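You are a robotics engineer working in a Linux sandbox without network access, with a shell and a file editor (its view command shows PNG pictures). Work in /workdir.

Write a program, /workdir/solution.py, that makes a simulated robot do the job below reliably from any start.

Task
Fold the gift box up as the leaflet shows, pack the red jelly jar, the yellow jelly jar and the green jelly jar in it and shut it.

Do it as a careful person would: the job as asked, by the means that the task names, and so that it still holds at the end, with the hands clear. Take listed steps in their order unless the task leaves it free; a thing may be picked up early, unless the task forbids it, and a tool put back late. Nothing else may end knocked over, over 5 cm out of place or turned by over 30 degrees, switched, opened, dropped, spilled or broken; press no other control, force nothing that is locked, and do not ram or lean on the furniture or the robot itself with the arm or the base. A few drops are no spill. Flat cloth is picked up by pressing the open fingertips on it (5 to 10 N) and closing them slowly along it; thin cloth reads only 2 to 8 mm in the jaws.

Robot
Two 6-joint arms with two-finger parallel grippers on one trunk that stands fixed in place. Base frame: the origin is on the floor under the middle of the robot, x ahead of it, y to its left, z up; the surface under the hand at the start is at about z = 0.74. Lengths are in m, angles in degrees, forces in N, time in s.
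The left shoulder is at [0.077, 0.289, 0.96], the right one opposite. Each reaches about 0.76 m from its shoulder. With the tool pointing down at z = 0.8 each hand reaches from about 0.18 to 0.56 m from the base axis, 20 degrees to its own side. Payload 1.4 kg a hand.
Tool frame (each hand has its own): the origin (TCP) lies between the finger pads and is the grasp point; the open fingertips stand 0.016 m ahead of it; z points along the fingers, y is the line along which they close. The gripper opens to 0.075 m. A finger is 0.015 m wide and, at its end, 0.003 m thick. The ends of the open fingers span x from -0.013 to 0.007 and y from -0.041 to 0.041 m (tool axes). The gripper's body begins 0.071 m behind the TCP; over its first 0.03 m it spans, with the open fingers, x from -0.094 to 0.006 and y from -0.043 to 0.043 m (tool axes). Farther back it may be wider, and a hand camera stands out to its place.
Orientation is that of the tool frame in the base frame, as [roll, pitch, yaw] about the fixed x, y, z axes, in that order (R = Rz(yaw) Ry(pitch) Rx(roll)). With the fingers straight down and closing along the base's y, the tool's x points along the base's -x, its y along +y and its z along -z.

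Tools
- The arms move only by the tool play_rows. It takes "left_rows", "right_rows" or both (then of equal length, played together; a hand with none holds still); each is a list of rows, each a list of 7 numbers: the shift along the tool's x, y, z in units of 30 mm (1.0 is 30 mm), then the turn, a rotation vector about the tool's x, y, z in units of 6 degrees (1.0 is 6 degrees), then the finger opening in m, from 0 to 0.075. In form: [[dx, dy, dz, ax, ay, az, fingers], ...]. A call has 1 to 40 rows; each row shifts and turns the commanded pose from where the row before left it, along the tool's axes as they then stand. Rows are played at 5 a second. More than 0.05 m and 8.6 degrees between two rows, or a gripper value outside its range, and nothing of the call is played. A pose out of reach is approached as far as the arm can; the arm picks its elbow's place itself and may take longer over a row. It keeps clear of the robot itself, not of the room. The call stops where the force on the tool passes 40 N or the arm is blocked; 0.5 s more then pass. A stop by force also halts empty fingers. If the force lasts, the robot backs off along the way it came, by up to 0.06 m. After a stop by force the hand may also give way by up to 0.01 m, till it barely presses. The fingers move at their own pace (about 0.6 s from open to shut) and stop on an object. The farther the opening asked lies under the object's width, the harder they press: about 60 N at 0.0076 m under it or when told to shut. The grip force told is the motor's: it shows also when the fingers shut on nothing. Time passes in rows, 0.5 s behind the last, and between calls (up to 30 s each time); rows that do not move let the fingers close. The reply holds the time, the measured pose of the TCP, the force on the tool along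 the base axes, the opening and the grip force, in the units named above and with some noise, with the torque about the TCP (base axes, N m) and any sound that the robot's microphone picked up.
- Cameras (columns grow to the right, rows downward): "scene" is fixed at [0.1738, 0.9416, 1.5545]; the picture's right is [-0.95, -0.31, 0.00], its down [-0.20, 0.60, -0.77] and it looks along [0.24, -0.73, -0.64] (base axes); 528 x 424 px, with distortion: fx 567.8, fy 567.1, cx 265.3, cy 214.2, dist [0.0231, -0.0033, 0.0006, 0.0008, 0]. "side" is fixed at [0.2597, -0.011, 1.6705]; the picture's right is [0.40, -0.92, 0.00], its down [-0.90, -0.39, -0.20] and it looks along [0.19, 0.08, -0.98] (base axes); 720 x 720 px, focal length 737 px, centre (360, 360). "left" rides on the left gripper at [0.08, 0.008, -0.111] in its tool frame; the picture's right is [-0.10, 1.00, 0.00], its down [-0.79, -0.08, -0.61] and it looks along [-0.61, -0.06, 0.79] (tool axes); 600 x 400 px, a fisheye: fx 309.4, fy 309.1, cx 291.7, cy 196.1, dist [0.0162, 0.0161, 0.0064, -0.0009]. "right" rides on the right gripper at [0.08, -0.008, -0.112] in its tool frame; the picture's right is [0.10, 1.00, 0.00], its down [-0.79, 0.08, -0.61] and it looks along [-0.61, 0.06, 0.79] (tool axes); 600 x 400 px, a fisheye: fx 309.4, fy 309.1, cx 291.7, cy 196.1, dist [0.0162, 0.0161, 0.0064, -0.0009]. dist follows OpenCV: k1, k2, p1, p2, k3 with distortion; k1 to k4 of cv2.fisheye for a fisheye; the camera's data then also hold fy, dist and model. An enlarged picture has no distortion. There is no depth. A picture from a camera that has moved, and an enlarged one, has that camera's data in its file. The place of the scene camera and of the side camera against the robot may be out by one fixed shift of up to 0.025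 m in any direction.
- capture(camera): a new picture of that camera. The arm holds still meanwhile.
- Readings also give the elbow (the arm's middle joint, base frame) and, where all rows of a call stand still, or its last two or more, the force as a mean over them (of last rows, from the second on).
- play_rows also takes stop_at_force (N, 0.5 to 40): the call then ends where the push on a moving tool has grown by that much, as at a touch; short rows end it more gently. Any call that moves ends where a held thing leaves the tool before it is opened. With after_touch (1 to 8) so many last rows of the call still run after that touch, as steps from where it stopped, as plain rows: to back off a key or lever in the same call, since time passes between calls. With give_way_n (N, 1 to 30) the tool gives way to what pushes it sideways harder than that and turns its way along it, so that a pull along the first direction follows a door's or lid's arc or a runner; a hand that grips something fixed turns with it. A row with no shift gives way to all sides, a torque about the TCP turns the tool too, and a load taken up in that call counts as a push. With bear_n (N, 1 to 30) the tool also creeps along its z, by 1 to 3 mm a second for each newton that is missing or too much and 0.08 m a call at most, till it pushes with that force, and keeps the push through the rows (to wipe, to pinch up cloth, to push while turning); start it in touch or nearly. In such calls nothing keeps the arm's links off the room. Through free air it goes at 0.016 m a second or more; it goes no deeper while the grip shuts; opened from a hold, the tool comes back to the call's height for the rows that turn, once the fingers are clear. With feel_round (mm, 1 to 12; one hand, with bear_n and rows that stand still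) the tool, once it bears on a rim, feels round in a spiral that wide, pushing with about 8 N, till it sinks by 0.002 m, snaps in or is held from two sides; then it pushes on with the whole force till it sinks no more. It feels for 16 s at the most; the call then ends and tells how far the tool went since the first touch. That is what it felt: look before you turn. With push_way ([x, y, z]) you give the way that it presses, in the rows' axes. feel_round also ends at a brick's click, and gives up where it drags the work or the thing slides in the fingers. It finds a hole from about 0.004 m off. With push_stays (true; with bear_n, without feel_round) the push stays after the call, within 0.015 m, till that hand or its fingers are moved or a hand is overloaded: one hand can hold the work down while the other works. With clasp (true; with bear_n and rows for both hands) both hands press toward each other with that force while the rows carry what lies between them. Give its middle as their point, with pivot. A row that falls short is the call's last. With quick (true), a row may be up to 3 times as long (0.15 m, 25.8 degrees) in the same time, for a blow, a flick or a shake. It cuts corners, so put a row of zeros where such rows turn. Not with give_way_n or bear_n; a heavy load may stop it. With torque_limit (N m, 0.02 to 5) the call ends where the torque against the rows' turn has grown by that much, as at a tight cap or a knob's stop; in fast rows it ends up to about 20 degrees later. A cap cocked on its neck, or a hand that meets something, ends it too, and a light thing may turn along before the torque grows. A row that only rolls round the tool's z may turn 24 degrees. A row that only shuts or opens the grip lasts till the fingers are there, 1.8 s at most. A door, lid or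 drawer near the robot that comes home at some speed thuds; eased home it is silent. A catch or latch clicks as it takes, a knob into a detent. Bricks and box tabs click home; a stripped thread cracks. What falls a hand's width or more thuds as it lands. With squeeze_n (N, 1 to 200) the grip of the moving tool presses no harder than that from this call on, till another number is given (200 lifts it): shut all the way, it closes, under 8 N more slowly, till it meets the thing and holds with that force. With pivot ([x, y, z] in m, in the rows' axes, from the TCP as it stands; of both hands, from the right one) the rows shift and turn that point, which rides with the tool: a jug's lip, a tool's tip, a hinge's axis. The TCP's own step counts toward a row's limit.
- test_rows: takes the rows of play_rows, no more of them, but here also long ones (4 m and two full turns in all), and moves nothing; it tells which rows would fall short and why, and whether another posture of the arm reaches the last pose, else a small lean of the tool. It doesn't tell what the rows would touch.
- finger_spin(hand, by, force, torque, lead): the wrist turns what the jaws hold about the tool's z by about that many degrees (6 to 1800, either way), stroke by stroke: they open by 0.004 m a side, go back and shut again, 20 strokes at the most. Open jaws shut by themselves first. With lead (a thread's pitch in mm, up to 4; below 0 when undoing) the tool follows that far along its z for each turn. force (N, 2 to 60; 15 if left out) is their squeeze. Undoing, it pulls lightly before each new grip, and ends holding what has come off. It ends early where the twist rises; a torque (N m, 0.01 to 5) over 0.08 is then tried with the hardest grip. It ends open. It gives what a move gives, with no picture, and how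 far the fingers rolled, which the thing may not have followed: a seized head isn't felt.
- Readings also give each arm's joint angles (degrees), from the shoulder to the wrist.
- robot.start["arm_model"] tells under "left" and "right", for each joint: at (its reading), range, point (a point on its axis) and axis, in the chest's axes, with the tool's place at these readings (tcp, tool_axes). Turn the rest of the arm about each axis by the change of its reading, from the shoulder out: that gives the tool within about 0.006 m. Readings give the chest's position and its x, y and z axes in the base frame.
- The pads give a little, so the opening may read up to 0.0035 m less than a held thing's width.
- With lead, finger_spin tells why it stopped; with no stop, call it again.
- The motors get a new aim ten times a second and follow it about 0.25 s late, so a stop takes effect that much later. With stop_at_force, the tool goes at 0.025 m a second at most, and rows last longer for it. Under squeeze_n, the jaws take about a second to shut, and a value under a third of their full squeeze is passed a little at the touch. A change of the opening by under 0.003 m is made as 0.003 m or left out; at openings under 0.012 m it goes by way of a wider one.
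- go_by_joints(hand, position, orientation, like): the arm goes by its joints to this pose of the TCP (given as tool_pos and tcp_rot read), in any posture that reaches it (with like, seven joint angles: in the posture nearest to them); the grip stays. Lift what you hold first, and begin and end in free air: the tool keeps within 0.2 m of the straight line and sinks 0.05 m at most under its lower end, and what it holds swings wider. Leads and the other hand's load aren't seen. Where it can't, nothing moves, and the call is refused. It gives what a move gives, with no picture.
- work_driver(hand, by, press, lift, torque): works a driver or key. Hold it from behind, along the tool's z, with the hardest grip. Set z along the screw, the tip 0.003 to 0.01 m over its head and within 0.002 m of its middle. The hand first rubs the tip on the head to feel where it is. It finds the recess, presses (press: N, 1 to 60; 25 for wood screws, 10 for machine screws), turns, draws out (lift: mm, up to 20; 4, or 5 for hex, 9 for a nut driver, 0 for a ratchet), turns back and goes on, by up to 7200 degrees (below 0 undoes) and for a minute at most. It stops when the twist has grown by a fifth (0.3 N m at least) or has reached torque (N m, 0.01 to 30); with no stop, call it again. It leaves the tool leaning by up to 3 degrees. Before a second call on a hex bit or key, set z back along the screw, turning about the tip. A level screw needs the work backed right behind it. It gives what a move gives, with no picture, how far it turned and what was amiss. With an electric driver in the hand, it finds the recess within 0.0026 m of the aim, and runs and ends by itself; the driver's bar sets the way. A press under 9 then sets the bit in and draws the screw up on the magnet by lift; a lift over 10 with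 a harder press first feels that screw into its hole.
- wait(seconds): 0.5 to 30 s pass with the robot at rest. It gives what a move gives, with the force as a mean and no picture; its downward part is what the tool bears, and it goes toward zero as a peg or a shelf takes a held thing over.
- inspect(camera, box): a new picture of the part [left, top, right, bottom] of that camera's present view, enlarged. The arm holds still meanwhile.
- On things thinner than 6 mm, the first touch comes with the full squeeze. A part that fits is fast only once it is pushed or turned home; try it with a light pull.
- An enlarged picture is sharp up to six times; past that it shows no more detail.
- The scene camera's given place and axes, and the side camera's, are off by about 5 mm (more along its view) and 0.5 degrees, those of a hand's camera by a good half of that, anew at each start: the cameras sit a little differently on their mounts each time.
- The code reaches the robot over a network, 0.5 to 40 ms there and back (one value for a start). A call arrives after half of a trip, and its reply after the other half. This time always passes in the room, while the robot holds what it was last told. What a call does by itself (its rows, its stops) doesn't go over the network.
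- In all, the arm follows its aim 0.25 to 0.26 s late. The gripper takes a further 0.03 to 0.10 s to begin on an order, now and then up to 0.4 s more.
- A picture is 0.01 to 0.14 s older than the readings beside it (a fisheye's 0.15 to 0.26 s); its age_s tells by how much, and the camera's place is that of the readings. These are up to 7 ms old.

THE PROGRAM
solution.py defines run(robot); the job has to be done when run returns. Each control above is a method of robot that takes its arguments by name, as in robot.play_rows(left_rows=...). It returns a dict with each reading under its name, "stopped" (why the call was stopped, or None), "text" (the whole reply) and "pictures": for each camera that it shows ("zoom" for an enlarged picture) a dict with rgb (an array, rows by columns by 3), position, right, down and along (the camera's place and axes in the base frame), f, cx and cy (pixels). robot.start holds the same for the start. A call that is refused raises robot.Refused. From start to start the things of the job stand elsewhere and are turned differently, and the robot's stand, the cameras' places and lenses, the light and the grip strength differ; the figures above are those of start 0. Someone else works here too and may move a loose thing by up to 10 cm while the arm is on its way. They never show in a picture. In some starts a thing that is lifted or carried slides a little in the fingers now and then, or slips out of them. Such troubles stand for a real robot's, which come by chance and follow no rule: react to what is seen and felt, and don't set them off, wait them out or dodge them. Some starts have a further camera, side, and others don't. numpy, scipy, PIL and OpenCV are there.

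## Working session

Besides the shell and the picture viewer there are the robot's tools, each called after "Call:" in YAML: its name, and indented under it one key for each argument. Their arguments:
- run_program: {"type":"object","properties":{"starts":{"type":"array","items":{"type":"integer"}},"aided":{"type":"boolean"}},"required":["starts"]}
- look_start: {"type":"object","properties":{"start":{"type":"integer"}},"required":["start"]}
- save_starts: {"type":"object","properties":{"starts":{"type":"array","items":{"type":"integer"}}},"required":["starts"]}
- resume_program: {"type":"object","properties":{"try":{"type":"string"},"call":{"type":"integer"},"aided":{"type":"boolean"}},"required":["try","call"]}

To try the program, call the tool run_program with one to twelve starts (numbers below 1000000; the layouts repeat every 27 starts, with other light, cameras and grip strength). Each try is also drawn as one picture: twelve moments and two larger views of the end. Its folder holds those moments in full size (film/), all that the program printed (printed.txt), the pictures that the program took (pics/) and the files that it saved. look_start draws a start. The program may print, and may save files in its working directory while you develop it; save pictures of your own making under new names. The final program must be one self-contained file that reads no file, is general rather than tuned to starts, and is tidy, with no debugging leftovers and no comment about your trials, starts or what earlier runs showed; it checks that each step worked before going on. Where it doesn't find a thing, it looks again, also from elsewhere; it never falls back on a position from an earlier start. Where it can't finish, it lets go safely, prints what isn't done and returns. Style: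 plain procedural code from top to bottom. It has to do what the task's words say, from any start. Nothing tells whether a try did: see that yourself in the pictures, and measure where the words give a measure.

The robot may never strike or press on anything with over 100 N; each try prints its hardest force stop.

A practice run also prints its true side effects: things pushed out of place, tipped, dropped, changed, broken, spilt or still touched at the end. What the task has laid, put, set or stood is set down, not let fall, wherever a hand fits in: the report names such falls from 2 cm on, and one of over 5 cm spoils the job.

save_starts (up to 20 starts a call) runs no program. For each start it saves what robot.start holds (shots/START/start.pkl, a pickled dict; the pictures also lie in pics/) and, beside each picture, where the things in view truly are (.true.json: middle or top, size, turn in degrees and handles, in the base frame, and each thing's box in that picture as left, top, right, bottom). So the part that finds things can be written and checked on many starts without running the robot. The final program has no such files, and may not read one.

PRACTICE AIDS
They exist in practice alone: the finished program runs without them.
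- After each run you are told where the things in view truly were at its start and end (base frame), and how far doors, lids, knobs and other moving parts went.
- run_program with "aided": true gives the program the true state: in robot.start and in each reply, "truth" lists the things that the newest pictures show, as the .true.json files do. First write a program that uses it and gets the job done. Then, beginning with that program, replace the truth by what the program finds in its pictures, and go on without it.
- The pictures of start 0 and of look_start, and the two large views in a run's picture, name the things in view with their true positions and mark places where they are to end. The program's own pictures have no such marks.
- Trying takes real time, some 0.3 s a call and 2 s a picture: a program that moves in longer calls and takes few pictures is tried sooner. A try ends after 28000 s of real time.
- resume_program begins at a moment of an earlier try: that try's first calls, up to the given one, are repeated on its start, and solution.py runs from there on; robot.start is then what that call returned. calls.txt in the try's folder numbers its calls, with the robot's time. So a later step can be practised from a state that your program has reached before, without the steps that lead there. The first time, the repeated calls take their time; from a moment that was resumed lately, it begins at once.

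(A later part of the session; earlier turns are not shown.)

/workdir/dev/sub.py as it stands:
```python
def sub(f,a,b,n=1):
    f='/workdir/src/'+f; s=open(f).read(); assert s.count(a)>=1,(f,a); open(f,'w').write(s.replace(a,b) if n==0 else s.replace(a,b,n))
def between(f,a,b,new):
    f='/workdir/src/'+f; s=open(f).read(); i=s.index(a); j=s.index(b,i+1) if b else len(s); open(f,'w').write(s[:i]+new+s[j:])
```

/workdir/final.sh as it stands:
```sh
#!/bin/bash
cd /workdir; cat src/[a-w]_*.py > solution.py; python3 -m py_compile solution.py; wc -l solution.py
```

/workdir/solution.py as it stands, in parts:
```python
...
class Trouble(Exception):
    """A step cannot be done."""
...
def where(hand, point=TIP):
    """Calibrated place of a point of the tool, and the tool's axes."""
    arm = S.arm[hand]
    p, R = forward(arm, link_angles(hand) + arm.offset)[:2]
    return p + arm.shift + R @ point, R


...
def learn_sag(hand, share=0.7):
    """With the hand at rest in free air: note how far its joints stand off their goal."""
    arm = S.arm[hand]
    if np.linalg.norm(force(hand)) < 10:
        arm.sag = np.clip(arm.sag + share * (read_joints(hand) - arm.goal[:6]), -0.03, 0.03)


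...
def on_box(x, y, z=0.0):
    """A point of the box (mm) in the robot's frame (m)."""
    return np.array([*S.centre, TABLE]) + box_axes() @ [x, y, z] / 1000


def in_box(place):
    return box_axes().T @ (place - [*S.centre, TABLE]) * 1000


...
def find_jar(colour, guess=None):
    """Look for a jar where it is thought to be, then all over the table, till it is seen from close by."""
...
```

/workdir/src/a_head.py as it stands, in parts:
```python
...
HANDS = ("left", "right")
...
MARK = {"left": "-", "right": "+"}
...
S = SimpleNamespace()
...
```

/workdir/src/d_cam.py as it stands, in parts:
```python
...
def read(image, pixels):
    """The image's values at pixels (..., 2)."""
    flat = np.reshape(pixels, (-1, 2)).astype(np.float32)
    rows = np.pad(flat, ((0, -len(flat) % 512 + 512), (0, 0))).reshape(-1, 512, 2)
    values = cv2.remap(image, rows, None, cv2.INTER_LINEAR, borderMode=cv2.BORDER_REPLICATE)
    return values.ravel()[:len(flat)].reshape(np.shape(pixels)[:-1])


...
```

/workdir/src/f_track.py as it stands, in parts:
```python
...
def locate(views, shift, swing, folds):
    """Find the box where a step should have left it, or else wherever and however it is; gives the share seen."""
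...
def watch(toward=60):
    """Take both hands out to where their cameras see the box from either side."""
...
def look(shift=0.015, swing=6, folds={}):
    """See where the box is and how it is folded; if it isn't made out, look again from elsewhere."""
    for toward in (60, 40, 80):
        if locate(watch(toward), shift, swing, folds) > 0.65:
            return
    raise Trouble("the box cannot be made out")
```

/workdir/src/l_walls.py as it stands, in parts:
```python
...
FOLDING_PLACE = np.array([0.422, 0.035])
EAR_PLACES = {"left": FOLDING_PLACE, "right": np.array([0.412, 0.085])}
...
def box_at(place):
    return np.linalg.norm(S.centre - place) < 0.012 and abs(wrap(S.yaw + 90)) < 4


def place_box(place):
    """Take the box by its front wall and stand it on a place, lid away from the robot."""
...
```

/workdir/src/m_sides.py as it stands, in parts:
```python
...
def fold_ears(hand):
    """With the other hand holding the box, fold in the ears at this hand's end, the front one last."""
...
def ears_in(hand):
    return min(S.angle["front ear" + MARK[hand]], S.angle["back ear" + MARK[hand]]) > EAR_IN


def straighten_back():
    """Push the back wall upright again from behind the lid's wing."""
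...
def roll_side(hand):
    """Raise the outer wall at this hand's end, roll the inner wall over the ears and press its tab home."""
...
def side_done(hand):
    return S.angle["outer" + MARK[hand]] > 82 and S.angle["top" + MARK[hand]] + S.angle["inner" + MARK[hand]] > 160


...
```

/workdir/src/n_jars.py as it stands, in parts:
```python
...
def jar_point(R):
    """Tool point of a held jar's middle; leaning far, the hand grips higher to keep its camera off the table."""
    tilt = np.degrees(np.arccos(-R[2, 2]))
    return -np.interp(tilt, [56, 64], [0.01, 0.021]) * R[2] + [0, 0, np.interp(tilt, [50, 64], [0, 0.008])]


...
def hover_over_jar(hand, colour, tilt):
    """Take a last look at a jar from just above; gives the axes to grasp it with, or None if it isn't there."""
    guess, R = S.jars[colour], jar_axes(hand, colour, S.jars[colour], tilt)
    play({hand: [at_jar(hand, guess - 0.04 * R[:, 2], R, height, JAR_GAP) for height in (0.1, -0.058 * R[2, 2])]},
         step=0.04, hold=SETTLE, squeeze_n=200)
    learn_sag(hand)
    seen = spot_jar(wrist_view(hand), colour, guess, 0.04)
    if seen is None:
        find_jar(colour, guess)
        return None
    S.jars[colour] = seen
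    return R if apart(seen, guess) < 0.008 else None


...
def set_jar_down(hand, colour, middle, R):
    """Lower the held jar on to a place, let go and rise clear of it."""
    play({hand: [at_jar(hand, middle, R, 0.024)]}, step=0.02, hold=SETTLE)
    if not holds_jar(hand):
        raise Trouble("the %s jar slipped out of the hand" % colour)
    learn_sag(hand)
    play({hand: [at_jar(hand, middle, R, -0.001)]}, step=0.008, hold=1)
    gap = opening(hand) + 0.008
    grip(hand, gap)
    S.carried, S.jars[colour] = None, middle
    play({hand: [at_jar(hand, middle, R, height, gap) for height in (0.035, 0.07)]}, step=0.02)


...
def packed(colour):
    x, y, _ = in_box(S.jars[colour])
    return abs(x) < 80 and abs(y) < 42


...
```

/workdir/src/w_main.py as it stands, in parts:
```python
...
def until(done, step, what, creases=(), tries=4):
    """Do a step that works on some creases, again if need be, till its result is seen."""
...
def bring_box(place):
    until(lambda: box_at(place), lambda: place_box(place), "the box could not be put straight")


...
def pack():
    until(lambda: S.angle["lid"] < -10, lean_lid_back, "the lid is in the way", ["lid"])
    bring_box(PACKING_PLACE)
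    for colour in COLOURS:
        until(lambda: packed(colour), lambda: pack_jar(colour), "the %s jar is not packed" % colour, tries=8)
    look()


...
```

```bash
cd /workdir && cat src/k_slide.py src/l_walls.py; cat dev/harness.py
```

```text
# ---------------------------------------------------------------- sliding the flat blank over the table
HUB = (0, 45)
TURNING_PLACE = np.array([0.42, 0.085])


def drag_axes(hand, track):
    """Tool axes with which a hand reaches the whole track, its fingertips trailing if they can."""
    back = track[0] - track[-1]
    outward = track.mean(0) - S.arm[hand].point[0]
    for way, tilt in ((back, 8), (outward, 0), (outward, 8), (outward, 15), (outward, 25)):
        R = lean(bearing(way), tilt)
        if all(reaches(hand, p, R) for p in (track[0], track[0] + 0.02 * UP, track[-1], track[-1] - back * 0.1)):
            return R


def drag(tracks):
    """Press closed fingertips on the card and lead them along their tracks."""
    axes = {h: drag_axes(h, t) for h, t in tracks.items()}
    if any(R is None for R in axes.values()):
        raise Trouble("the blank lies out of reach")
    points = {h: corner(axes[h], -UP) for h in tracks}
    hover({h: (t[0], axes[h], points[h]) for h, t in tracks.items()})
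    press, ways, ends, pulls = -10 * UP, {}, {}, {}
    for h, t in tracks.items():
        t = t + land(h, t[0], axes[h], points[h]) - t[0]
        heading = np.gradient(t, axis=0)
        heading /= np.linalg.norm(heading, axis=1)[:, None] + 0.0003
        ways[h] = [aim(h, p, axes[h], 0, press + 5.5 * d, points[h]) for p, d in zip(t, heading)]
        ends[h], pulls[h] = t[-1], press + 5.5 * heading[-1]
    play(ways, step=0.012)
    extra = {h: np.zeros(3) for h in tracks}
    for _ in range(3):
        lag = {h: (ends[h] - where(h, points[h])[0]) * [1, 1, 0] for h in tracks}
        if max(np.linalg.norm(v) for v in lag.values()) < 0.002:
            break
        extra = {h: np.clip(extra[h] + lag[h], -0.015, 0.015) for h in tracks}
        play({h: [via(h, ends[h] + extra[h], axes[h], 0, pulls[h], points[h])] for h in tracks}, step=0.008)
    ends = {h: where(h, points[h])[0] for h in tracks}
    play({h: [via(h, p, axes[h], 0, press, points[h]), via(h, p + 0.006 * UP, axes[h], point=points[h])]
          for h, p in ends.items()}, step=0.012)
    play({h: [via(h, p + 0.07 * UP, axes[h])] for h, p in ends.items()})


def off_place():
    return np.r_[TURNING_PLACE - on_box(*HUB)[:2], 0]


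def shift_blank():
    """One hand draws the blank toward the turning place."""
    start = on_box(0, 0, CARD)
    shift = off_place()
    end = start + shift
    end[0] = max(end[0], min(start[0], TURNING_PLACE[0] - 0.03))
    hand = "left" if start[1] + end[1] > 0 else "right"
    drag({hand: np.linspace(start, end, 8)})
    S.centre = S.centre + (end - start)[:2]
    look(shift=0.05, swing=25)


def off_blank(place):
    """How far a place lies outside the flat blank."""
    spot = tuple(map(float, in_box(place)[:2]))
    return -max(cv2.pointPolygonTest(np.float32(panel[3]), spot, True) for panel in PANELS.values()) / 1000


def on_card(place):
    return all(off_blank(place + 0.014 * way) < 0.003 for way in CIRCLE[::6])


def turn_blank():
    """Both hands, far apart, turn the blank about its hub till the lid lies to the left."""
    hub, swing = on_box(*HUB, CARD), np.clip(wrap(-S.yaw) * 1.15, -46, 46)
    way = turn(UP, -swing / 2)[:, 1]
    radius = next((r for r in (0.135, 0.125, 0.11) if on_card(hub + r * way) and on_card(hub - r * way)), 0.095)
    steps = np.linspace(0, swing, 4 + int(abs(swing) / 8))
    drag({h: np.array([hub + SIDE[h] * radius * turn(UP, a) @ way for a in steps]) for h in HANDS})
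    S.yaw += swing / 1.15
    S.centre = hub[:2] - (box_axes() @ [*HUB, 0])[:2] / 1000
    look(shift=0.04, swing=25)


def blank_near():
    return np.linalg.norm(off_place()) < 0.025


def blank_turned():
    return abs(wrap(S.yaw)) < 5


def blank_placed(within=0.013):
    return np.linalg.norm(off_place()) < within and blank_turned()

# ---------------------------------------------------------------- the front and back walls
FOLDING_PLACE = np.array([0.422, 0.035])
EAR_PLACES = {"left": FOLDING_PLACE, "right": np.array([0.412, 0.085])}
PACKING_PLACE = np.array([0.395, 0.035])


def crimp(hand, panel, x, crease, edge):
    """Start a flap that lies flat: one fingertip presses behind its crease, the other takes its edge and rolls it up."""
    outward, width = box_axes()[:, 1] * np.sign(crease), abs(edge - crease) / 1000
    axis = np.cross(outward, UP)
    flat = lean(0, 0, wrap(2 * bearing(axis)) / 2)
    inner, R = finger(flat, WIDE + 0.002, outward), turn(axis, -np.degrees(CARD / 1000 / WIDE)) @ flat
    place = on_box(x, crease, CARD) - 0.011 * outward
    hover({hand: (place, R, inner)}, WIDE)
    place = land(hand, place, R, inner)
    play({hand: [aim(hand, place + R @ (TIP - inner), R, WIDE, -14 * UP)]}, step=0.004)
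    grip(hand, width + 0.005, hold=5, squeeze_n=30)
    inner = finger(flat, opening(hand) + 0.002, outward)
    place = where(hand, inner)[0]
    play({hand: [aim(hand, place, R, width + 0.005, -21 * UP, inner)]}, step=0.004, hold=1)
    play({hand: [aim(hand, place, turn(axis, a) @ flat, width - 0.003, -21 * UP, inner) for a in np.linspace(0, 35, 8)]},
         hold=5, squeeze_n=10)
    R = turn(axis, 35) @ flat
    play({hand: [via(hand, place + 0.003 * UP, R, width + 0.014, point=inner)]}, step=0.008, hold=3)
    play({hand: [via(hand, place + 0.07 * UP, R, width + 0.014, point=inner)]}, step=0.02)
    look(shift=0.015, folds={panel: (15, 0, 40)})


def hold_down(hand, x, y, R):
    """Press the base on the table with the closed fingertips."""
    point, place = corner(R, -UP), on_box(x, y, CARD)
    hover({hand: (place, R, point)})
    place = land(hand, place, R, point)
    play({hand: [aim(hand, place, R, 0, -16 * UP, point)]}, step=0.008)
    return place, R, point


def lift_off(hand, held, height):
    place, R, point = held
    play({hand: [aim(hand, place + h * UP, R, point=point) for h in (0, height)]}, step=0.012)


def pushing(hand, R, panel, x, y, angles, newtons=0.0, along=0.0):
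    """Waypoint at which the closed fingertips push on the outer face of a panel, and along it toward its crease."""
    place, Q = on_panel(panel, [x, y, -CARD / 2], angles)
    toward_crease = Q @ np.cross([*PANELS[panel][2], 0], UP)
    return aim(hand, place, R, 0, newtons * Q[:, 2] + along * toward_crease, corner(R, Q[:, 2]))


def sweep(hand, R, wall, x, stations, newtons, along=0.0, **options):
    """Push a wall through stations (angle, distance from its crease); newtons is the push 50 mm from the crease."""
    way = np.sign(PANELS[wall][1][1])
    play({hand: [pushing(hand, R, wall, x, way * (51 + r), {wall: a}, newtons * 50 / r, along)
                 for a, r in stations]}, **options)


def get_under(hand, R, x, y):
    """Slide the fingertips over the table under a raised edge."""
    point, outward = corner(R, -UP), np.sign(y)
    hover({hand: (on_box(x, y + 12 * outward), R, point)})
    play({hand: [aim(hand, on_box(x, y + d * outward), R, point=point) for d in (12, -12)]}, step=0.008)


def overbend(hand, R, wall, x, top):
    """Press a wall far over and keep it there a while, so that it stands upright once it has sprung back."""
    top = top if S.angle[wall] < 55 else 152
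    sweep(hand, R, wall, x, [(140, 46)], 2.5, 4, step=0.008)
    sweep(hand, R, wall, x, [(top, 45)], top - 141, 4, step=0.008, hold=50)
    sweep(hand, R, wall, x, [(140, 39), (130, 36), (120, 33)], 2, 3, step=0.01)
    sweep(hand, R, wall, x, [(105, 30), (90, 28), (70, 28)], 0.5, 1, step=0.012)
    withdraw(hand, 0.1)


def raise_back():
    held = hold_down("right", 44, -35, box_axes() @ lean(77, 43, -6))
    R, x, start = box_axes() @ lean(-90, 52), 5, S.angle["back"] - 8
    if start < 6:
        get_under("left", R, x, 260)
    else:
        sweep("left", R, "back", x, [(start, 250), (start, 194)], 0)
    sweep("left", R, "back", x, [(a, 194) for a in (6, *range(15, 130, 10)) if a > start], 2.5, step=0.025)
    sweep("left", R, "back", x, [(115, 194), (105, 194), (95, 192), (90, 170), (87, 130), (85, 90), (83, 55)], 1)
    sweep("left", R, "back", x, [(a, 53) for a in range(85, 125, 10)], 2.5, step=0.012)
    sweep("left", R, "back", x, [(127, 50), (131, 48)], 2.5, 4, step=0.01)
    lift_off("right", held, 0.004)
    withdraw("right", 0.13, -0.1 * box_axes()[:, 1])
    overbend("left", R, "back", x, 149)
    look(shift=0.05, swing=16, folds={"back": (86, 0, 110), "lid": (0, -20, 20), "tuck": (15, 0, 35),
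                                      "back ear+": (0, -36, 12), "back ear-": (0, -36, 12)})


def raise_front():
    round_lid = [via("left", on_box(-155, 130, 230), DOWN), via("left", on_box(-155, -35, 220), lean(0, 10)),
                 via("left", on_box(-50, -15, 95), lean(35, 20, -3))]
    play({"left": round_lid})
    held = hold_down("left", 45, 18, box_axes() @ lean(45, 20, -3))
    R, x = box_axes() @ lean(75, 52, -3), -60
    get_under("right", R, x, -107)
    sweep("right", R, "front", x, [(a, 50) for a in range(25, 135, 10)], 2.5, step=0.012)
    overbend("right", R, "front", x, 146)
    park("right")
    lift_off("left", held, 0.07)
    play({"left": round_lid[::-1]})
    look(shift=0.03, swing=10, folds={"front": (86, 0, 110), "back": (S.angle["back"], 65, 100),
                                      "front ear+": (-6, -48, 12), "front ear-": (-6, -48, 12)})


def stance(hand, toward, tilt, spin):
    """Tool axes relative to the box, given for the left hand and mirrored for the right."""
    if hand == "right":
        toward, spin = 180 - toward, 180 - spin
    return box_axes() @ lean(toward, tilt, spin)


def hold_front(hand):
    """Grip the front wall near the hand's own end, which draws the box to the grip; gives its place and axes on the box."""
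    R = stance(hand, 0, 38, 0)
    place = on_panel("front", [END[hand] * 58, -89, 0])[0]
    play({hand: [aloft(hand, place, R, 0.04)]}, step=0.04)
    hover({hand: (place + 0.03 * UP, R, TIP)}, 0.04, 0.05)
    move(hand, place, step=0.015)
    grip(hand, 0, hold=5, squeeze_n=50)
    if not 0.0005 < opening(hand) < 0.004:
        raise Trouble("the %s hand missed the front wall" % hand)
    _, y, z = in_box(where(hand)[0])
    S.centre = on_box(0, y + 51 + z / np.tan(np.radians(S.angle["front"] + 1)))[:2]
    return in_box(place), box_axes().T @ R


def release_front(hand):
    grip(hand, 0.035)
    move(hand, goal_pose(hand)[0] + 0.05 * UP)
    withdraw(hand, 0.08)


def box_at(place):
    return np.linalg.norm(S.centre - place) < 0.012 and abs(wrap(S.yaw + 90)) < 4


def place_box(place):
    """Take the box by its front wall and stand it on a place, lid away from the robot."""
    spot, axes = hold_front("left")
    start, yaw, swing = S.centre, S.yaw, wrap(-90 - S.yaw)
    way = []
    for t in np.linspace(0, 1, 2 + int(abs(swing) / 12)):
        bow = [0, 0.035 * np.sin(np.pi * t) * abs(swing) / 90]
        S.centre, S.yaw = start + (place - start) * t + bow, yaw + swing * t
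        way.append(aim("left", on_box(*spot) + 0.003 * UP, box_axes() @ axes))
    play({"left": way + [aim("left", on_box(*spot), box_axes() @ axes, push=-2 * UP)]}, step=0.02)
    release_front("left")
    look(shift=0.02, swing=10, folds=nearby("front", "back"))

# ================================================================ dev harness
import pickle, os, glob, time, sys, traceback
np.set_printoptions(precision=3,suppress=True,linewidth=170)
CFG=SimpleNamespace(log=False,fix=False,trace=False,stop=None,pics=False)
class Wrapped:
    def __init__(s,r,n): s.r=r; s.n=n; s.start=r.start; s.Refused=r.Refused; s.truth=[]
    def __getattr__(s,k):
        f=getattr(s.r,k)
        def g(**kw):
            s.n+=1; out=f(**kw); s.last=out
            if k in('capture','inspect'):
                if 'truth' in out: truth_update(out)
            elif k!='test_rows':
                extra=[l for l in out['text'].split('\n') if not any(l.startswith(k) for k in ('left_','right_','clock','chest','left joints','right joints','stops so far'))]
                if extra: print('   !',s.n,caller(),str(extra)[:260])
            return out
        return g
def caller():
    return '/'.join('%s:%d'%(f.name,f.lineno) for f in traceback.extract_stack() if f.name in globals() and f.name not in('caller','run','until','play','_play','send','staged','move','grip'))[-60:]
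NAMES={'front wall':'front','back wall':'back','lid':'lid','tuck flap':'tuck'}
for a,b in (('right','+'),('left','-')):
    NAMES.update({a+' front ear':'front ear'+b,a+' back ear':'back ear'+b,a+' lid wing':'wing'+b,a+' outer wall':'outer'+b,a+' wall top':'top'+b,a+' inner wall':'inner'+b})
def things(r):
    t=r['truth']
    if isinstance(t,dict): t=t['things']
    return {x['name'].replace('gift box ',''):x for x in t}
def truth_update(r):
    t=things(r); V=S.true
    for k,v in t.items():
        if 'now' in v: V.angle[NAMES[k]]=v['now']; V.when[NAMES[k]]=S.robot.n if hasattr(S,'robot') else 0
        if 'jar' in k:
            c=k.split()[0]; p=np.array(v['centre']); V.jars[c]=p; V.jar_tilt[c]=v.get('tilt')
    if 'gift box' in t:
        b=t['gift box']; c=np.array(b['centre'][:2]); fresh={NAMES[k] for k in t if k in NAMES}
        def chain(n): return [] if PANELS[n][0]=='base' else [PANELS[n][0]]+chain(PANELS[n][0])
        parts=[k for k in t if k in NAMES and 'pivot' in t[k]]
        free=sorted({a for k in parts for a in chain(NAMES[k])}-fresh)
        def f(x):
            Fm=panel_frames({**V.angle,**dict(zip(free,x[3:]))}); out=[x[:2]-c,[(x[2]-b['yaw'])*0.001],(x[3:]-[V.angle[n] for n in free])*2e-5]
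            for k in parts:
                n=NAMES[k]; R,tt=Fm[n]; Q=turn(UP,x[2]); p=Q@(R@[*PANELS[n][1],0]+tt)/1000+[*x[:2],TABLE]; ax=Q@R@[*PANELS[n][2],0]; d=p-t[k]['pivot']
                out.append(d-ax*(d@ax))
            return np.concatenate(out)
        x=least_squares(f,[*c,b['yaw'],*[V.angle[n] for n in free]],x_scale=[.001,.001,1]+[1]*len(free)).x; V.centre=x[:2]; V.yaw=x[2]; V.tilt=b.get('tilt')
        for n,a in zip(free,x[3:]):
            if abs(a-V.angle[n])>2: V.angle[n]=a
            V.when[n]=S.robot.n if hasattr(S,'robot') else 0
def mine(p):
    o,m,a=S.gauge; return np.r_[m+turn(UP,a)[:2,:2]@(p[:2]-o),p[2:]]
def short(k): return k.replace(' ear','E').replace('front','fr').replace('back','bk')
def show(tag):
    V=S.true; old=V.shown; ch={k:v for k,v in V.angle.items() if abs(v-old.get(k,0))>1.9}; old.update(ch)
    return '%s %s | c %s %.1f%s'%(tag,' '.join('%s=%.0f'%(short(k),v) for k,v in ch.items()),np.round(mine(V.centre)*1000),wrap(V.yaw+S.gauge[2]),' TILT %s'%V.tilt if V.tilt else '')
def pack_view(v): return {**{k:x for k,x in v.items() if k not in('rgb','light','warm','pale','card','jar','free')},'mask':cv2.imencode('.png',np.uint8(v['free']))[1],'png':cv2.imencode('.png',v['rgb'])[1]}
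def record(kind,**d):
    S.records=getattr(S,'records',0)+1; V=S.true
    if S.aided and hasattr(S,'gauge'):
        d['true']=dict(centre=mine(V.centre),yaw=V.yaw+S.gauge[2],angle=dict(V.angle),jars={c:mine(p) for c,p in V.jars.items()},jar_tilt=dict(V.jar_tilt),age={k:S.robot.n-n for k,n in V.when.items()})
    pickle.dump(d,open('rec_%03d_%s.pkl'%(S.records,kind),'wb'))
_locate=locate
def locate(views,shift,swing,folds):
    prior=dict(centre=S.centre.copy(),yaw=S.yaw,angle=dict(S.angle)); t0=time.time()
    share=_locate(views,shift,swing,folds); t0=time.time()-t0
    who=[f.name for f in traceback.extract_stack() if f.name in globals() and f.name not in('look','locate')][-1]
    record('box',views=[pack_view(v) for v in views],prior=prior,args=(shift,swing,folds),who=who)
    if S.aided and hasattr(S,'gauge'):
        V=S.true; e=(S.centre-mine(V.centre))*1000; ey=wrap(S.yaw-V.yaw-S.gauge[2]); ea={k:S.angle[k]-v for k,v in V.angle.items() if abs(S.angle[k]-v)>3 and S.robot.n-V.when.get(k,-9)<5}
        print('#%d'%S.records,show(who),'|',' '.join('%s=%.0f'%(short(k),S.angle[k]) for k in folds if S.robot.n-V.when.get(k,-9)>=5),'| err %s %.1f'%(np.round(e,1),ey),' '.join('%s%+.0f'%(short(k),v) for k,v in ea.items()),'sh %.2f'%share,'%.0fs'%t0 if t0>2 else '')
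        if CFG.fix:
            if np.linalg.norm(e)>5 or abs(ey)>2.5: S.centre=mine(V.centre); S.yaw=wrap(V.yaw+S.gauge[2]); print('    FIXED POSE')
            for k,v in V.angle.items():
                if abs(S.angle[k]-v)>7: S.angle[k]=v
    else: print('#%d'%S.records,who,' '.join('%s=%.0f'%(short(k),S.angle[k]) for k in folds),np.round(S.centre*1000),'%.1f sh %.2f'%(S.yaw,share))
    return share
_look=look
def look(*a,**k):
    _look(*a,**k); mark()
    if CFG.stop and CFG.stop(): raise SystemExit
_spot=spot_jar
def spot_jar(view,colour,around,half):
    p=_spot(view,colour,around,half)
    record('jar',views=[pack_view(view)],args=(colour,around,half))
    if S.aided:
        q=mine(S.true.jars[colour]) if colour in S.true.jars else None
        e=None if p is None or q is None else np.round((p-q)[:2]*1000,1)
        if p is None or q is None or np.linalg.norm(e)>(4 if half<0.1 else 8) or S.true.jar_tilt.get(colour): print('#%d'%S.records,'jar',colour,half,'seen',p,'true',q,'err',e,S.true.jar_tilt.get(colour))
    elif p is None: print('#%d'%S.records,'jar',colour,half,'none')
    return p
_play=play
def play(paths,**k):
    _play(paths,**k)
    if CFG.log:
        print('     ',S.robot.n,caller().split('/')[-1],' '.join('%s %s lag%s F%s o%.1f'%(h[0],np.round(in_box(where(h)[0])),np.round((where(h)[0]-goal_pose(h)[0])@box_axes()*1000),np.round(force(h)),opening(h)*1000) for h in paths))
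    if CFG.trace and S.aided:
        cam=CFG.trace if isinstance(CFG.trace,str) else 'scene'; c=S.fixed[cam]; (u,v),z=project(c,on_box(*getattr(CFG,"at",(0,0,50)))); h=getattr(CFG,"half",0.24)*c['f']/z; H,W=c['size']
        r=S.robot.inspect(camera=cam,box=[int(np.clip(a,0,m)) for a,m in ((u-h,W),(v-h,H),(u+h,W),(v+h,H))])
        tag=caller().split('/')[-2:]; 
        if CFG.pics: save(tag[-1].replace(':','_'),r['pictures']['zoom']['rgb'])
        print('     ',show('/'.join(tag)),' '.join('%s F%s o%.1f'%(h[0],np.round(force(h)),opening(h)*1000) for h in paths))
def save(name,rgb):
    S.shot=getattr(S,'shot',0)+1; cv2.imwrite('v%02d_%s.jpg'%(S.shot,name),rgb[...,::-1])
def fingerprint(r): return '%.1f_'%r['clock']+'_'.join('%.1f'%(v*1000) for h in HANDS for v in r[h+'_tool_pos'])
def mark():
    d={k:v for k,v in vars(S).items() if k not in('robot','shot')}
    d['n']=S.robot.n; d['reading']={k:v for k,v in S.reading.items() if k not in('pictures','truth')}
    key='%s_%d'%(os.path.basename(os.getcwd()),S.robot.n)
    pickle.dump(d,open('/workdir/state/%s.pkl'%key,'wb'))
    open('/workdir/state/index.txt','a').write('%s %s %s\n'%(key,fingerprint(S.reading),S.robot.n))
    print('      @%d t%.0f'%(S.robot.n,S.reading['clock']))
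STAGES=['get_bearings','lay_out','raise_walls','close_sides','pack','shut']
def begin(robot):
    if robot.start.get('clock',0)>0.5:
        me=np.array([float(v) for v in fingerprint(robot.start).split('_')])
        rows=[l.split() for l in open('/workdir/state/index.txt')][::-1]
        key,fp,n=min(rows,key=lambda r:np.abs(np.array([float(v) for v in r[1].split('_')])-me).sum())
        vars(S).update(pickle.load(open('/workdir/state/%s.pkl'%key,'rb'))); S.robot=Wrapped(robot,S.n); S.reading=robot.start; [vars(a).setdefault('sure',True) for a in S.arm.values()]
        print('resumed',key,fp,fingerprint(robot.start)); S.aided=S.aided and 'truth' in robot.start; return
    S.stage=0; S.aided='truth' in robot.start
    S.true=SimpleNamespace(angle=dict.fromkeys(PANELS,0.0),jars={},jar_tilt={},shown={},when={})
    if S.aided: truth_update(robot.start)
    S.fixed={k:{**{a:b for a,b in c.items() if a!='rgb'},'size':c['rgb'].shape[:2]} for k,c in robot.start['pictures'].items() if k not in HANDS}
    wake(Wrapped(robot,0))
_align=align_camera
def align_camera(view,shift,swing):
    out=_align(view,shift,swing)
    if 'q' in view:
        S.cal=getattr(S,'cal',0)+1; S.shares=getattr(S,'shares',[])+[round(out[2],2)]
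        pickle.dump(dict(views=[pack_view(view)],prior=dict(centre=S.centre,yaw=S.yaw,angle=dict(S.angle)),args=(shift,swing),arm=S.arm),open('cal_%03d.pkl'%S.cal,'wb'))
    return out
_calibrate=calibrate
def calibrate(hand):
    S.shares=[]; ok=_calibrate(hand); a=S.arm[hand]
    print(hand,ok,np.round(np.degrees(a.offset),1),np.round(a.shift*1000),np.round(a.mount[:3]*1000),getattr(a,'count',0),'%.2f'%getattr(a,'misfit',0),np.sort(S.shares)[:4]); return ok
_fit_arm=fit_arm
def fit_arm(arm,touches=()):
    def errs(): return np.round([((forward(arm,q+arm.offset)[0]+arm.shift+forward(arm,q+arm.offset)[1]@pt)[2]-z)*1000 for q,pt,z in touches],1)
    e0=errs(); arm.misfit=_fit_arm(arm,touches); arm.count=len(arm.sightings)
    if touches: print('touch',e0,'->',errs(),'%.2f'%arm.misfit)
    return arm.misfit
_land=land
def land(hand,place,R,point=TIP):
    p=_land(hand,place,R,point); e=(p[2]-place[2])*1000
    if abs(e)>2.8: print('land',hand,'%.1f'%e)
    return p
def run(robot):
    t0=time.time(); begin(robot)
    try:
        while S.stage<len(STAGES):
            globals()[STAGES[S.stage]]()
            if S.stage==0:
                if S.aided: S.gauge=(S.true.centre.copy(),S.centre.copy(),wrap(S.yaw-S.true.yaw)); print('gauge',np.round((S.centre-S.true.centre)*1000,1),'%.2f'%S.gauge[2])
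            S.stage+=1; mark()
            if CFG.stop and CFG.stop(): return
        print('DONE')
    except Trouble as trouble:
        print('NOT DONE:',trouble,[f.name for f in traceback.extract_tb(sys.exc_info()[2])][-5:])
    except SystemExit: return
    come_clear()
    if S.aided: print(' '.join('%s=%.0f'%(short(k),v) for k,v in S.true.angle.items() if k!='base'))
    print('cpu %.0f real %.0f'%(time.process_time(),time.time()-t0)); print(' '*2100)
def after(name): return lambda: name in [f.name for f in traceback.extract_stack()]
```

```bash
cd /workdir && cat src/g_cal.py; cat dev/sub.py; cat brief.sh
```

```text
# ---------------------------------------------------------------- calibrating the arms on the flat blank
CALIBRATION_SPREAD = np.r_[0.02, 0.01, 0.01, 0.05, 0.05, 0.05, [0.04] * 3, [0.004] * 3, [0.005] * 3]


def align_camera(view, shift, swing):
    """Place a camera by the flat blank; gives the view so placed, that pose's precision and the share of outline seen."""
    centre, yaw = S.centre, S.yaw
    search_pose([view], shift, shift, swing)
    back = turn(UP, yaw - S.yaw)
    view = placed(view, [*centre, 0] + back @ (view["position"] - [*S.centre, 0]), back @ camera_axes(view))
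    S.centre, S.yaw = centre, yaw
    eye, frames = view["position"], box_frames(centre, yaw, {})
    edges, tangents, sides = visible_edges(view, frames)
    points = edge_points(frames, edges)

    def points_at(x):
        return eye + (points - eye - x[:3]) @ rotmat(x[3:])

    x, precision, _ = snap(lambda x: [(view, points_at, tangents, sides)], np.repeat([0.01, 0.05], 3),
                           reach=20, play_px=0.01)
    view = nudged(view, x)
    return view, precision, outline_share([view])


def survey_poses(hand, count):
    """Varied reachable poses from which the wrist camera sees the flat blank, in an order of short ways."""
    arm, side, poses = S.arm[hand], SIDE[hand], []
    rng = np.random.default_rng(1)
    for _ in range(3000):
        toward = rng.uniform(-180, 180) if len(poses) % 2 else -side * rng.uniform(0, 100)
        R = lean(toward, rng.uniform(0, 50), -side * rng.uniform(-40, 110))
        sight = R @ [-0.45, 0, 0.89]
        p = on_box(rng.uniform(-100, 100), rng.uniform(-60, 100)) - sight * rng.uniform(0.22, 0.34) - R @ LENS
        ends = np.vstack([p, p + BULK @ R.T])
        if ends[:, 2].min() < 0.85 or sight[2] > -0.6 or ends[:, 0].min() < 0.22 or ends[:, 0].max() > 0.6 \
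                or side * p[1] < -0.15 or not reaches(hand, p, R, TCP):
            continue
        q = solve(arm, p, R, TCP)
        if q[2] > 1.5 * LEAST_BEND:
            poses.append(q)
        if len(poses) == count:
            break
    ordered = [arm.goal[:6]]
    while poses:
        ordered.append(poses.pop(int(np.argmin([np.abs(q - ordered[-1]).max() for q in poses]))))
    return ordered[1:]


def fit_arm(arm, touches=()):
    """Set the joint offsets, base shift and camera mount that explain the arm's sightings and touches; gives the misfit."""
    def misfit(x):
        out = []
        for view, weight in arm.sightings:
            p, R = wrist_camera(arm, view["q"], view["seat"], x[:6], x[6:9], x[9:])
            out.append(weight @ np.r_[p - view["position"], rotvec(R @ camera_axes(view).T)])
        for q, point, height in touches:
            p, R = forward(arm, q + x[:6])[:2]
            out.append([((p + x[6:9] + R @ point)[2] - height) / 0.0006])
        return np.concatenate(out + [x / CALIBRATION_SPREAD])

    fit = least_squares(misfit, np.r_[arm.offset, arm.shift, arm.mount], x_scale=CALIBRATION_SPREAD,
                        loss="soft_l1", f_scale=2.0, ftol=1e-4)
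    arm.offset, arm.shift, arm.mount = fit.x[:6], fit.x[6:9], fit.x[9:]
    return np.percentile(np.sqrt(np.mean(fit.fun[:6 * len(arm.sightings)].reshape(-1, 6) ** 2, 1)), 80)


def calibrate(hand):
    """Look at the blank from many poses and learn where this arm truly is; False if the pictures don't agree."""
    arm, misfit, misses = S.arm[hand], np.inf, 0
    arm.sightings = []
    for q in survey_poses(hand, 14):
        play({hand: [np.r_[q, 0.0]]}, step=0.04, hold=SETTLE)
        learn_sag(hand, 0.3)
        view, precision, share = align_camera(wrist_view(hand), *((0.06, 8) if len(arm.sightings) < 3 else (0.02, 3)))
        if share > 0.8:
            cover = np.linalg.inv(precision) + np.diag(np.repeat([0.0007, 0.0025], 3) ** 2)
            pose = {key: view[key] for key in ("position", "right", "down", "along", "q", "seat")}
            arm.sightings.append((pose, np.linalg.cholesky(np.linalg.inv(cover)).T))
            misfit = fit_arm(arm)
        misses += share <= 0.8
        if misses > 4:
            break
    park(hand)
    return misses <= 4 and misfit < 2


def touch_table(hand, place, R):
    """Lower the fingertips on to a place; gives the joint angles, the point that touches and its true height, or None."""
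    point = corner(R, -UP)
    hover({hand: (place + 0.008 * UP, R, point)})
    free, touch = force(hand)[2], None
    for depth in np.arange(-0.006, 0.025, 0.004):
        play({hand: [aim(hand, place - depth * UP, R, point=point)]}, step=0.005, hold=2)
        if force(hand)[2] - free > 6 and where(hand, point)[0][2] > place[2] - depth + 0.002:
            touch = link_angles(hand), point, place[2]
            break
    play({hand: [via(hand, place + height * UP, R, point=point) for height in (0.01, 0.05)]}, step=0.015)
    return touch


def feel_table(hand):
    """Pictures tell a hand's height less well than the rest, so feel for it at a place that is clear of the jars."""
    def merit(place):
        return min(0.13, *(apart(place, jar) for jar in S.jars.values())) - 0.2 * apart(place, middle)

    middle = np.array([0.42, 0.04 * SIDE[hand], TABLE])
    place = max((p for p in middle + grid(0.03, 0.15, 0.015) if abs(off_blank(p)) > 0.015), key=merit)
    place[2] += CARD / 1000 * (off_blank(place) < 0)
    toward = bearing(place - S.arm[hand].point[0])
    play({hand: [aloft(hand, place)]}, step=0.04)
    touches = [touch_table(hand, place, lean(toward, tilt, toward)) for tilt in (18, 38)]
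    fit_arm(S.arm[hand], [touch for touch in touches if touch])
    park(hand)


def find_blank(view):
    """Search the whole table in one view for the flat blank; tells whether it is found."""
    S.centre, S.yaw = np.array([0.43, 0.08]), 0
    search_pose([view], 0.22, 0.3, 180)
    fit_box([view])
    return align_camera(view, 0.04, 4)[2] > 0.7


def table_views():
    """Views of the whole table, each from another place."""
    yield develop(S.robot.start["pictures"]["scene"])
    for y in (0.08, 0.2, -0.05):
        for hand in HANDS:
            view = look_at(hand, np.array([0.44, y, TABLE]), 0.4)
            park(hand)
            yield view


def calibrate_both():
    """Calibrate both arms on the blank; their cameras must then agree on where it lies."""
    if not all(calibrate(hand) for hand in HANDS):
        return False
    drift = np.mean([S.arm[h].shift for h in HANDS], 0) * [1, 1, 0]
    S.centre = S.centre - drift[:2]
    for arm in S.arm.values():
        arm.shift = arm.shift - drift
        for pose, _ in arm.sightings:
            pose["position"] = pose["position"] - drift
    return locate(watch(), 0.015, 6, {}) > 0.8


def get_bearings():
    """Find the blank and learn from it where the arms truly are."""
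    S.angle = dict.fromkeys(PANELS, 0.0)
    for view in table_views():
        try:
            if find_blank(view) and calibrate_both():
                return
        except Trouble as trouble:
            print("Trying again, as %s." % trouble)
            park(*HANDS)
        for arm in S.arm.values():
            arm.offset, arm.shift, arm.mount = np.zeros(6), np.zeros(3), np.zeros(6)
    raise Trouble("the flat box was not found")
def sub(f,a,b,n=1):
    f='/workdir/src/'+f; s=open(f).read(); assert s.count(a)>=1,(f,a); open(f,'w').write(s.replace(a,b) if n==0 else s.replace(a,b,n))
def between(f,a,b,new):
    f='/workdir/src/'+f; s=open(f).read(); i=s.index(a); j=s.index(b,i+1) if b else len(s); open(f,'w').write(s[:i]+new+s[j:])
#!/bin/bash
# brief.sh [run] : only the noteworthy lines
cd /workdir; ./last.sh $1 | python3 -c "
import sys,re
for l in sys.stdin:
    l=l.rstrip()
    if l=='click': continue
    m=re.match(r'#(\d+) (\w+) (.*?)\| ?c \[(.*?)\] (\S+).*?err \[(.*?)\] (\S+)(.*)sh (\S+)(.*)',l)
    if m:
        e=max(abs(float(v)) for v in m[6].split()); bad=[x for x in m[8].split() if abs(int(re.search(r'[+-]\d+$',x)[0]))>6 and not re.match('(top|inner|..E)',x)]
        print(m[2],m[3].strip(),'[%s %.0f]'%(m[4].strip(),float(m[5])),*(['ERR',m[6],m[7]] if e>3 or abs(float(m[7]))>1 else []),*bad,*(['sh'+m[9]] if float(m[9])<0.88 else []),*m[10].split()[-1:],end='; ')
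    else: print('\n'+l[:230])
" | cat -s | grep -v '^$'
```

```bash
cd /workdir && python3 - <<'E'
exec(open('/workdir/dev/sub.py').read())
between('w_main.py','def close_sides():','def pack():','''def close_side(hand):
    """One step toward this hand's side wall's being locked, for which the back wall must stand upright."""
    if S.angle["back"] < UPRIGHT:
        straighten_back()
    elif not box_at(FOLDING_PLACE):
        place_box(FOLDING_PLACE)
    else:
        roll_side(hand)


def close_sides():
    for hand in HANDS[::-1]:
        bring_box(EAR_PLACES[hand])
        until(lambda: ears_in(hand), lambda: fold_ears(hand), "the %s ears are not folded in" % hand,
              [name + MARK[hand] for name in ("front ear", "back ear")])
    for hand in HANDS:
        until(lambda: side_done(hand), lambda: close_side(hand), "the %s side wall is not locked" % hand,
              [name + MARK[hand] for name in ("outer", "top", "inner")], 8)


''')
E
grep -h "straighten_back" runs/1*/printed.txt | head; grep -h "fold_ears" runs/11[01]*/printed.txt runs/109*/printed.txt | cut -c1-170 | head -50
```

```text
#26 straighten_back bk=88 | c [416.  45.] -88.9 |  | err [-0.2 -0.7] 0.0 tuck+3 sh 0.97 
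#26 straighten_back bk=87 | c [417.  43.] -88.2 |  | err [-0.3  1.2] -0.1 wing+-5 sh 0.93 
#26 straighten_back bk=87 | c [417.  38.] -89.6 |  | err [1.9 0.6] -0.0 wing+-3 sh 0.99 
#23 straighten_back bk=86 | c [424.  44.] -90.0 |  | err [-0.3 -1.3] 0.1 bkE++4 wing+-23 sh 0.91 
#28 straighten_back  | c [427.  37.] -88.5 |  | err [-0.2  1.3] -0.1 bk+4 lid-6 wing+-18 wing--29 sh 0.88 
#29 straighten_back bk=78 | c [428.  38.] -88.3 |  | err [0.5 1. ] -0.1 bk+4 lid-5 wing+-18 wing--29 sh 0.88 
#26 straighten_back bk=82 | c [426.  40.] -89.7 |  | err [-0.2 -0.4] 0.1 lid-3 tuck+3 wing+-59 wing--30 sh 0.82 10s
#26 straighten_back  | c [428.  37.] -89.4 |  | err [-0.2  0.1] 0.2 bkE++3 wing+-104 wing--37 sh 0.86 
#27 straighten_back lid=3 | c [428.  38.] -88.9 |  | err [-1.2  0.1] 0.2 bkE++3 wing+-104 wing--37 sh 0.85 
#28 straighten_back  | c [427.  38.] -88.7 |  | err [-0.4  0.4] 0.2 bkE++4 wing+-104 wing--37 sh 0.85 
#22 fold_ears bk=68 frE+=93 bkE+=94 | c [414.  86.] -90.8 |  | err [0.7 0.1] 0.1  sh 0.99 
#24 fold_ears bk=66 frE-=93 bkE-=91 | c [421.  36.] -88.7 |  | err [1.2 0.9] 0.1  sh 1.00 
#26 fold_ears bk=70 frE+=93 bkE+=90 | c [414.  88.] -90.4 |  | err [1. 0.] 0.2  sh 0.99 
#28 fold_ears bk=65 frE-=93 bkE-=91 | c [423.  39.] -88.9 |  | err [0.9 0.6] 0.1  sh 0.99 
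#24 fold_ears bk=71 frE+=92 bkE+=93 | c [412.  92.] -90.4 |  | err [ 0.9 -0.2] 0.5 frE-+3 sh 0.99 
#26 fold_ears bk=67 frE-=92 bkE-=90 | c [427.  38.] -88.8 |  | err [0.4 0.4] 0.3 frE--5 sh 0.99 
#21 fold_ears bk=66 frE+=93 bkE+=89 | c [408.  88.] -90.8 |  | err [-0.3 -1.3] 0.0 tuck+3 wing++4 sh 1.00 
#23 fold_ears frE-=93 bkE-=92 | c [421.  38.] -88.8 |  | err [-0.4 -0.4] 0.2 tuck+3 wing++4 sh 0.99 
#23 fold_ears bk=71 frE+=92 bkE+=93 | c [409.  88.] -91.0 |  | err [-0.2  0.6] 0.3  sh 1.00 
#25 fold_ears bk=67 frE-=93 bkE-=91 | c [425.  37.] -89.4 |  | err [-0.9  1.4] 0.4  sh 0.97 
#17 fold_ears bk=69 frE+=93 bkE+=90 | c [418.  89.] -91.2 |  | err [-0.6 -0.1] 0.1  sh 1.00 
#19 fold_ears bk=63 frE-=93 bkE-=94 | c [430.  35.] -89.5 |  | err [-0.   0.7] 0.2  sh 0.99 
#23 fold_ears bk=66 frE+=93 bkE+=90 | c [411.  91.] -91.0 |  | err [ 1.6 -1.5] 0.0  sh 0.99 
#25 fold_ears bk=62 frE-=93 bkE-=95 | c [424.  38.] -89.5 |  | err [ 1.2 -0.8] 0.2  sh 0.99 
#22 fold_ears bk=68 frE+=92 bkE+=93 | c [415.  88.] -90.4 |  | err [ 0.4 -1.8] 0.0 wing++3 sh 1.00 2s
#24 fold_ears bk=66 frE-=93 bkE-=94 | c [424.  37.] -88.6 |  | err [ 0.5 -0.8] 0.1 wing++3 sh 1.00 3s
#23 fold_ears bk=70 frE+=92 bkE+=91 | c [408.  89.] -90.9 |  | err [ 0.6 -0.1] -0.1  sh 1.00 
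#25 fold_ears bk=66 frE-=93 bkE-=92 | c [426.  37.] -88.9 |  | err [0.5 1.1] -0.1  sh 0.99 3s
#23 fold_ears bk=70 frE+=93 bkE+=90 | c [409.  86.] -90.3 |  | err [1.1 0.2] 0.1  sh 0.99 2s
#25 fold_ears bk=65 frE-=93 bkE-=94 | c [422.  40.] -89.0 |  | err [0.9 1.6] 0.1  sh 0.99 3s
#23 fold_ears bk=70 frE+=93 bkE+=91 | c [409.  88.] -90.6 |  | err [ 1.6 -0. ] -0.1  sh 1.00 2s
#25 fold_ears bk=65 frE-=92 bkE-=94 | c [425.  37.] -88.7 |  | err [1.7 0.8] -0.0  sh 1.00 2s
```

```bash
cd /workdir && grep -H "straighten_back\|raise_back" runs/109*/printed.txt runs/11*/printed.txt runs/12*/printed.txt | grep '#' | cut -c1-150
```

```text
runs/109_start1/printed.txt:#19 raise_back bk=86 | c [423.  34.] -1.0 | bkE+=-1 | err [1.  0.5] 0.1  sh 0.98 
runs/109_start1/printed.txt:#25 straighten_back bk=87 | c [425.  37.] -88.1 |  | err [ 0.5 -1.4] 0.0 wing++3 sh 0.97 
runs/109_start10/printed.txt:#20 raise_back bk=85 tuck=13 | c [425.  35.] -2.3 | bkE+=-4 | err [2.1 2.3] 0.1  sh 0.97 
runs/109_start10/printed.txt:#26 straighten_back bk=86 | c [428.  37.] -88.9 |  | err [1.1 0.9] -0.2  sh 0.95 
runs/109_start5/printed.txt:#20 raise_back bk=86 | c [432.  33.] 0.5 | bkE+=-1 | err [2.5 0.6] -0.0  sh 1.00 2s
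runs/109_start5/printed.txt:#26 straighten_back bk=87 | c [423.  40.] -88.8 |  | err [0.5 1.1] 0.2  sh 0.99 
runs/109_start6/printed.txt:#20 raise_back bk=87 tuck=11 | c [424.  45.] -1.1 | bkE+=-2 | err [2.5 1.3] -0.0  sh 0.99 
runs/109_start6/printed.txt:#26 straighten_back bk=87 | c [423.  37.] -88.5 |  | err [1.7 0.4] -0.0  sh 0.99 
runs/111_start16/printed.txt:#19 raise_back bk=85 tuck=15 | c [423.  32.] -1.3 | bkE+=-1 | err [1.  0.7] -0.0  sh 0.91 
runs/111_start16/printed.txt:#25 straighten_back bk=85 | c [423.  37.] -88.3 |  | err [ 1.1 -0.6] 0.2  sh 0.99 
runs/111_start18/printed.txt:#23 raise_back bk=86 | c [425.  41.] -3.9 | bkE+=-1 | err [2.3 1. ] 0.3  sh 0.86 
runs/111_start18/printed.txt:#29 straighten_back bk=86 | c [423.  39.] -88.5 |  | err [1.5 0.4] -0.1  sh 0.99 
runs/111_start21/printed.txt:#21 raise_back bk=86 tuck=15 | c [423.  26.] -4.6 | bkE+=-4 | err [2.1 1.8] 0.2  sh 0.90 
runs/111_start21/printed.txt:#27 straighten_back bk=87 | c [425.  38.] -88.5 |  | err [0.8 0.3] 0.2 frE--5 sh 0.96 
runs/111_start23/printed.txt:#18 raise_back bk=87 | c [424.  45.] -2.0 | bkE+=-3 | err [ 0.5 -1.4] -0.0 tuck+3 bkE-+4 sh 0.96 
runs/111_start23/printed.txt:#24 straighten_back bk=88 | c [420.  38.] -88.2 |  | err [-0.3 -0.3] 0.2 tuck+3 wing++4 sh 0.98 
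runs/111_start24/printed.txt:#20 raise_back bk=87 | c [427.  31.] -0.0 | bkE+=-1 | err [1.7 1.3] 0.4  sh 0.93 
runs/111_start24/printed.txt:#26 straighten_back bk=87 | c [424.  37.] -89.2 |  | err [-0.5  0.9] 0.3  sh 0.93 
runs/111_start25/printed.txt:#14 raise_back bk=85 | c [426.  36.] -5.6 | bkE+=-1 | err [-0.5  0.7] 0.0  sh 1.00 
runs/111_start25/printed.txt:#20 straighten_back bk=85 | c [429.  36.] -89.1 |  | err [-0.2 -0. ] 0.2  sh 1.00 
runs/111_start26/printed.txt:#20 raise_back bk=84 tuck=17 | c [424.  33.] -0.9 | bkE+=-0 | err [ 3.8 -0.7] 0.3  sh 0.96 
runs/111_start26/printed.txt:#26 straighten_back bk=85 | c [422.  39.] -89.0 |  | err [ 1.1 -0.7] 0.1  sh 0.98 
runs/115_start26/printed.txt:#20 raise_back bk=88 tuck=17 | c [423.  35.] -1.2 | bkE+=-0 | err [ 3.9 -0.3] 0.2  sh 0.95 
runs/115_start26/printed.txt:#26 straighten_back bk=88 | c [421.  39.] -89.1 |  | err [ 0.8 -0.5] 0.1  sh 0.97 
```

```bash
cd /workdir && python3 - <<'E'
exec(open('/workdir/dev/sub.py').read())
between('w_main.py','def close_side(hand):','def pack():','''def close_side(hand):
    """The back wall must stand upright for this, or its ear holds the side wall up."""
    bring_box(FOLDING_PLACE)
    if S.angle["back"] < 84:
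        straighten_back()
    if S.angle["back"] > 78:
        roll_side(hand)


def close_sides():
    for hand in HANDS[::-1]:
        bring_box(EAR_PLACES[hand])
        until(lambda: ears_in(hand), lambda: fold_ears(hand), "the %s ears are not folded in" % hand,
              [name + MARK[hand] for name in ("front ear", "back ear")])
    for hand in HANDS:
        until(lambda: side_done(hand), lambda: close_side(hand), "the %s side wall is not locked" % hand,
              [name + MARK[hand] for name in ("outer", "top", "inner")], 5)


''')
sub('f_track.py','''    """See where the box is and how it is folded; if it isn't made out, look again from elsewhere."""
    for toward in (60, 40, 80):
        if locate(watch(toward), shift, swing, folds) > 0.65:
            return
''','''    """See where the box is and how it is folded; if it isn't made out, look again from elsewhere."""
    contents = {colour: in_box(S.jars[colour]) for colour in S.jars if packed(colour)}
    for toward in (60, 40, 80):
        if locate(watch(toward), shift, swing, folds) > 0.65:
            return S.jars.update({colour: on_box(*spot) for colour, spot in contents.items()})
''')
sub('n_jars.py','''    return abs(x) < 80 and abs(y) < 42
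''','''    return S.angle["front"] > 45 and abs(x) < 80 and abs(y) < 42
''')
sub('n_jars.py','''    if seen is None:
        find_jar(colour, slot)
''','''    if seen is None:
        find_jar(colour, slot)
    look()
''')
sub('w_main.py','''tries=8)
    look()
''','''tries=8)
''')
sub('n_jars.py','''        raise Trouble("the %s jar slipped out of the hand" % colour)
    learn_sag(hand)
''','''        raise Trouble("the %s jar slipped out of the hand" % colour)
    if where(hand, jar_point(R))[0][2] > middle[2] + 0.034:
        raise Trouble("the %s jar caught on something" % colour)
    learn_sag(hand)
''')
E
./final.sh; python3 -m pyflakes solution.py 2>/dev/null | head
```

```text
1850 solution.py
```

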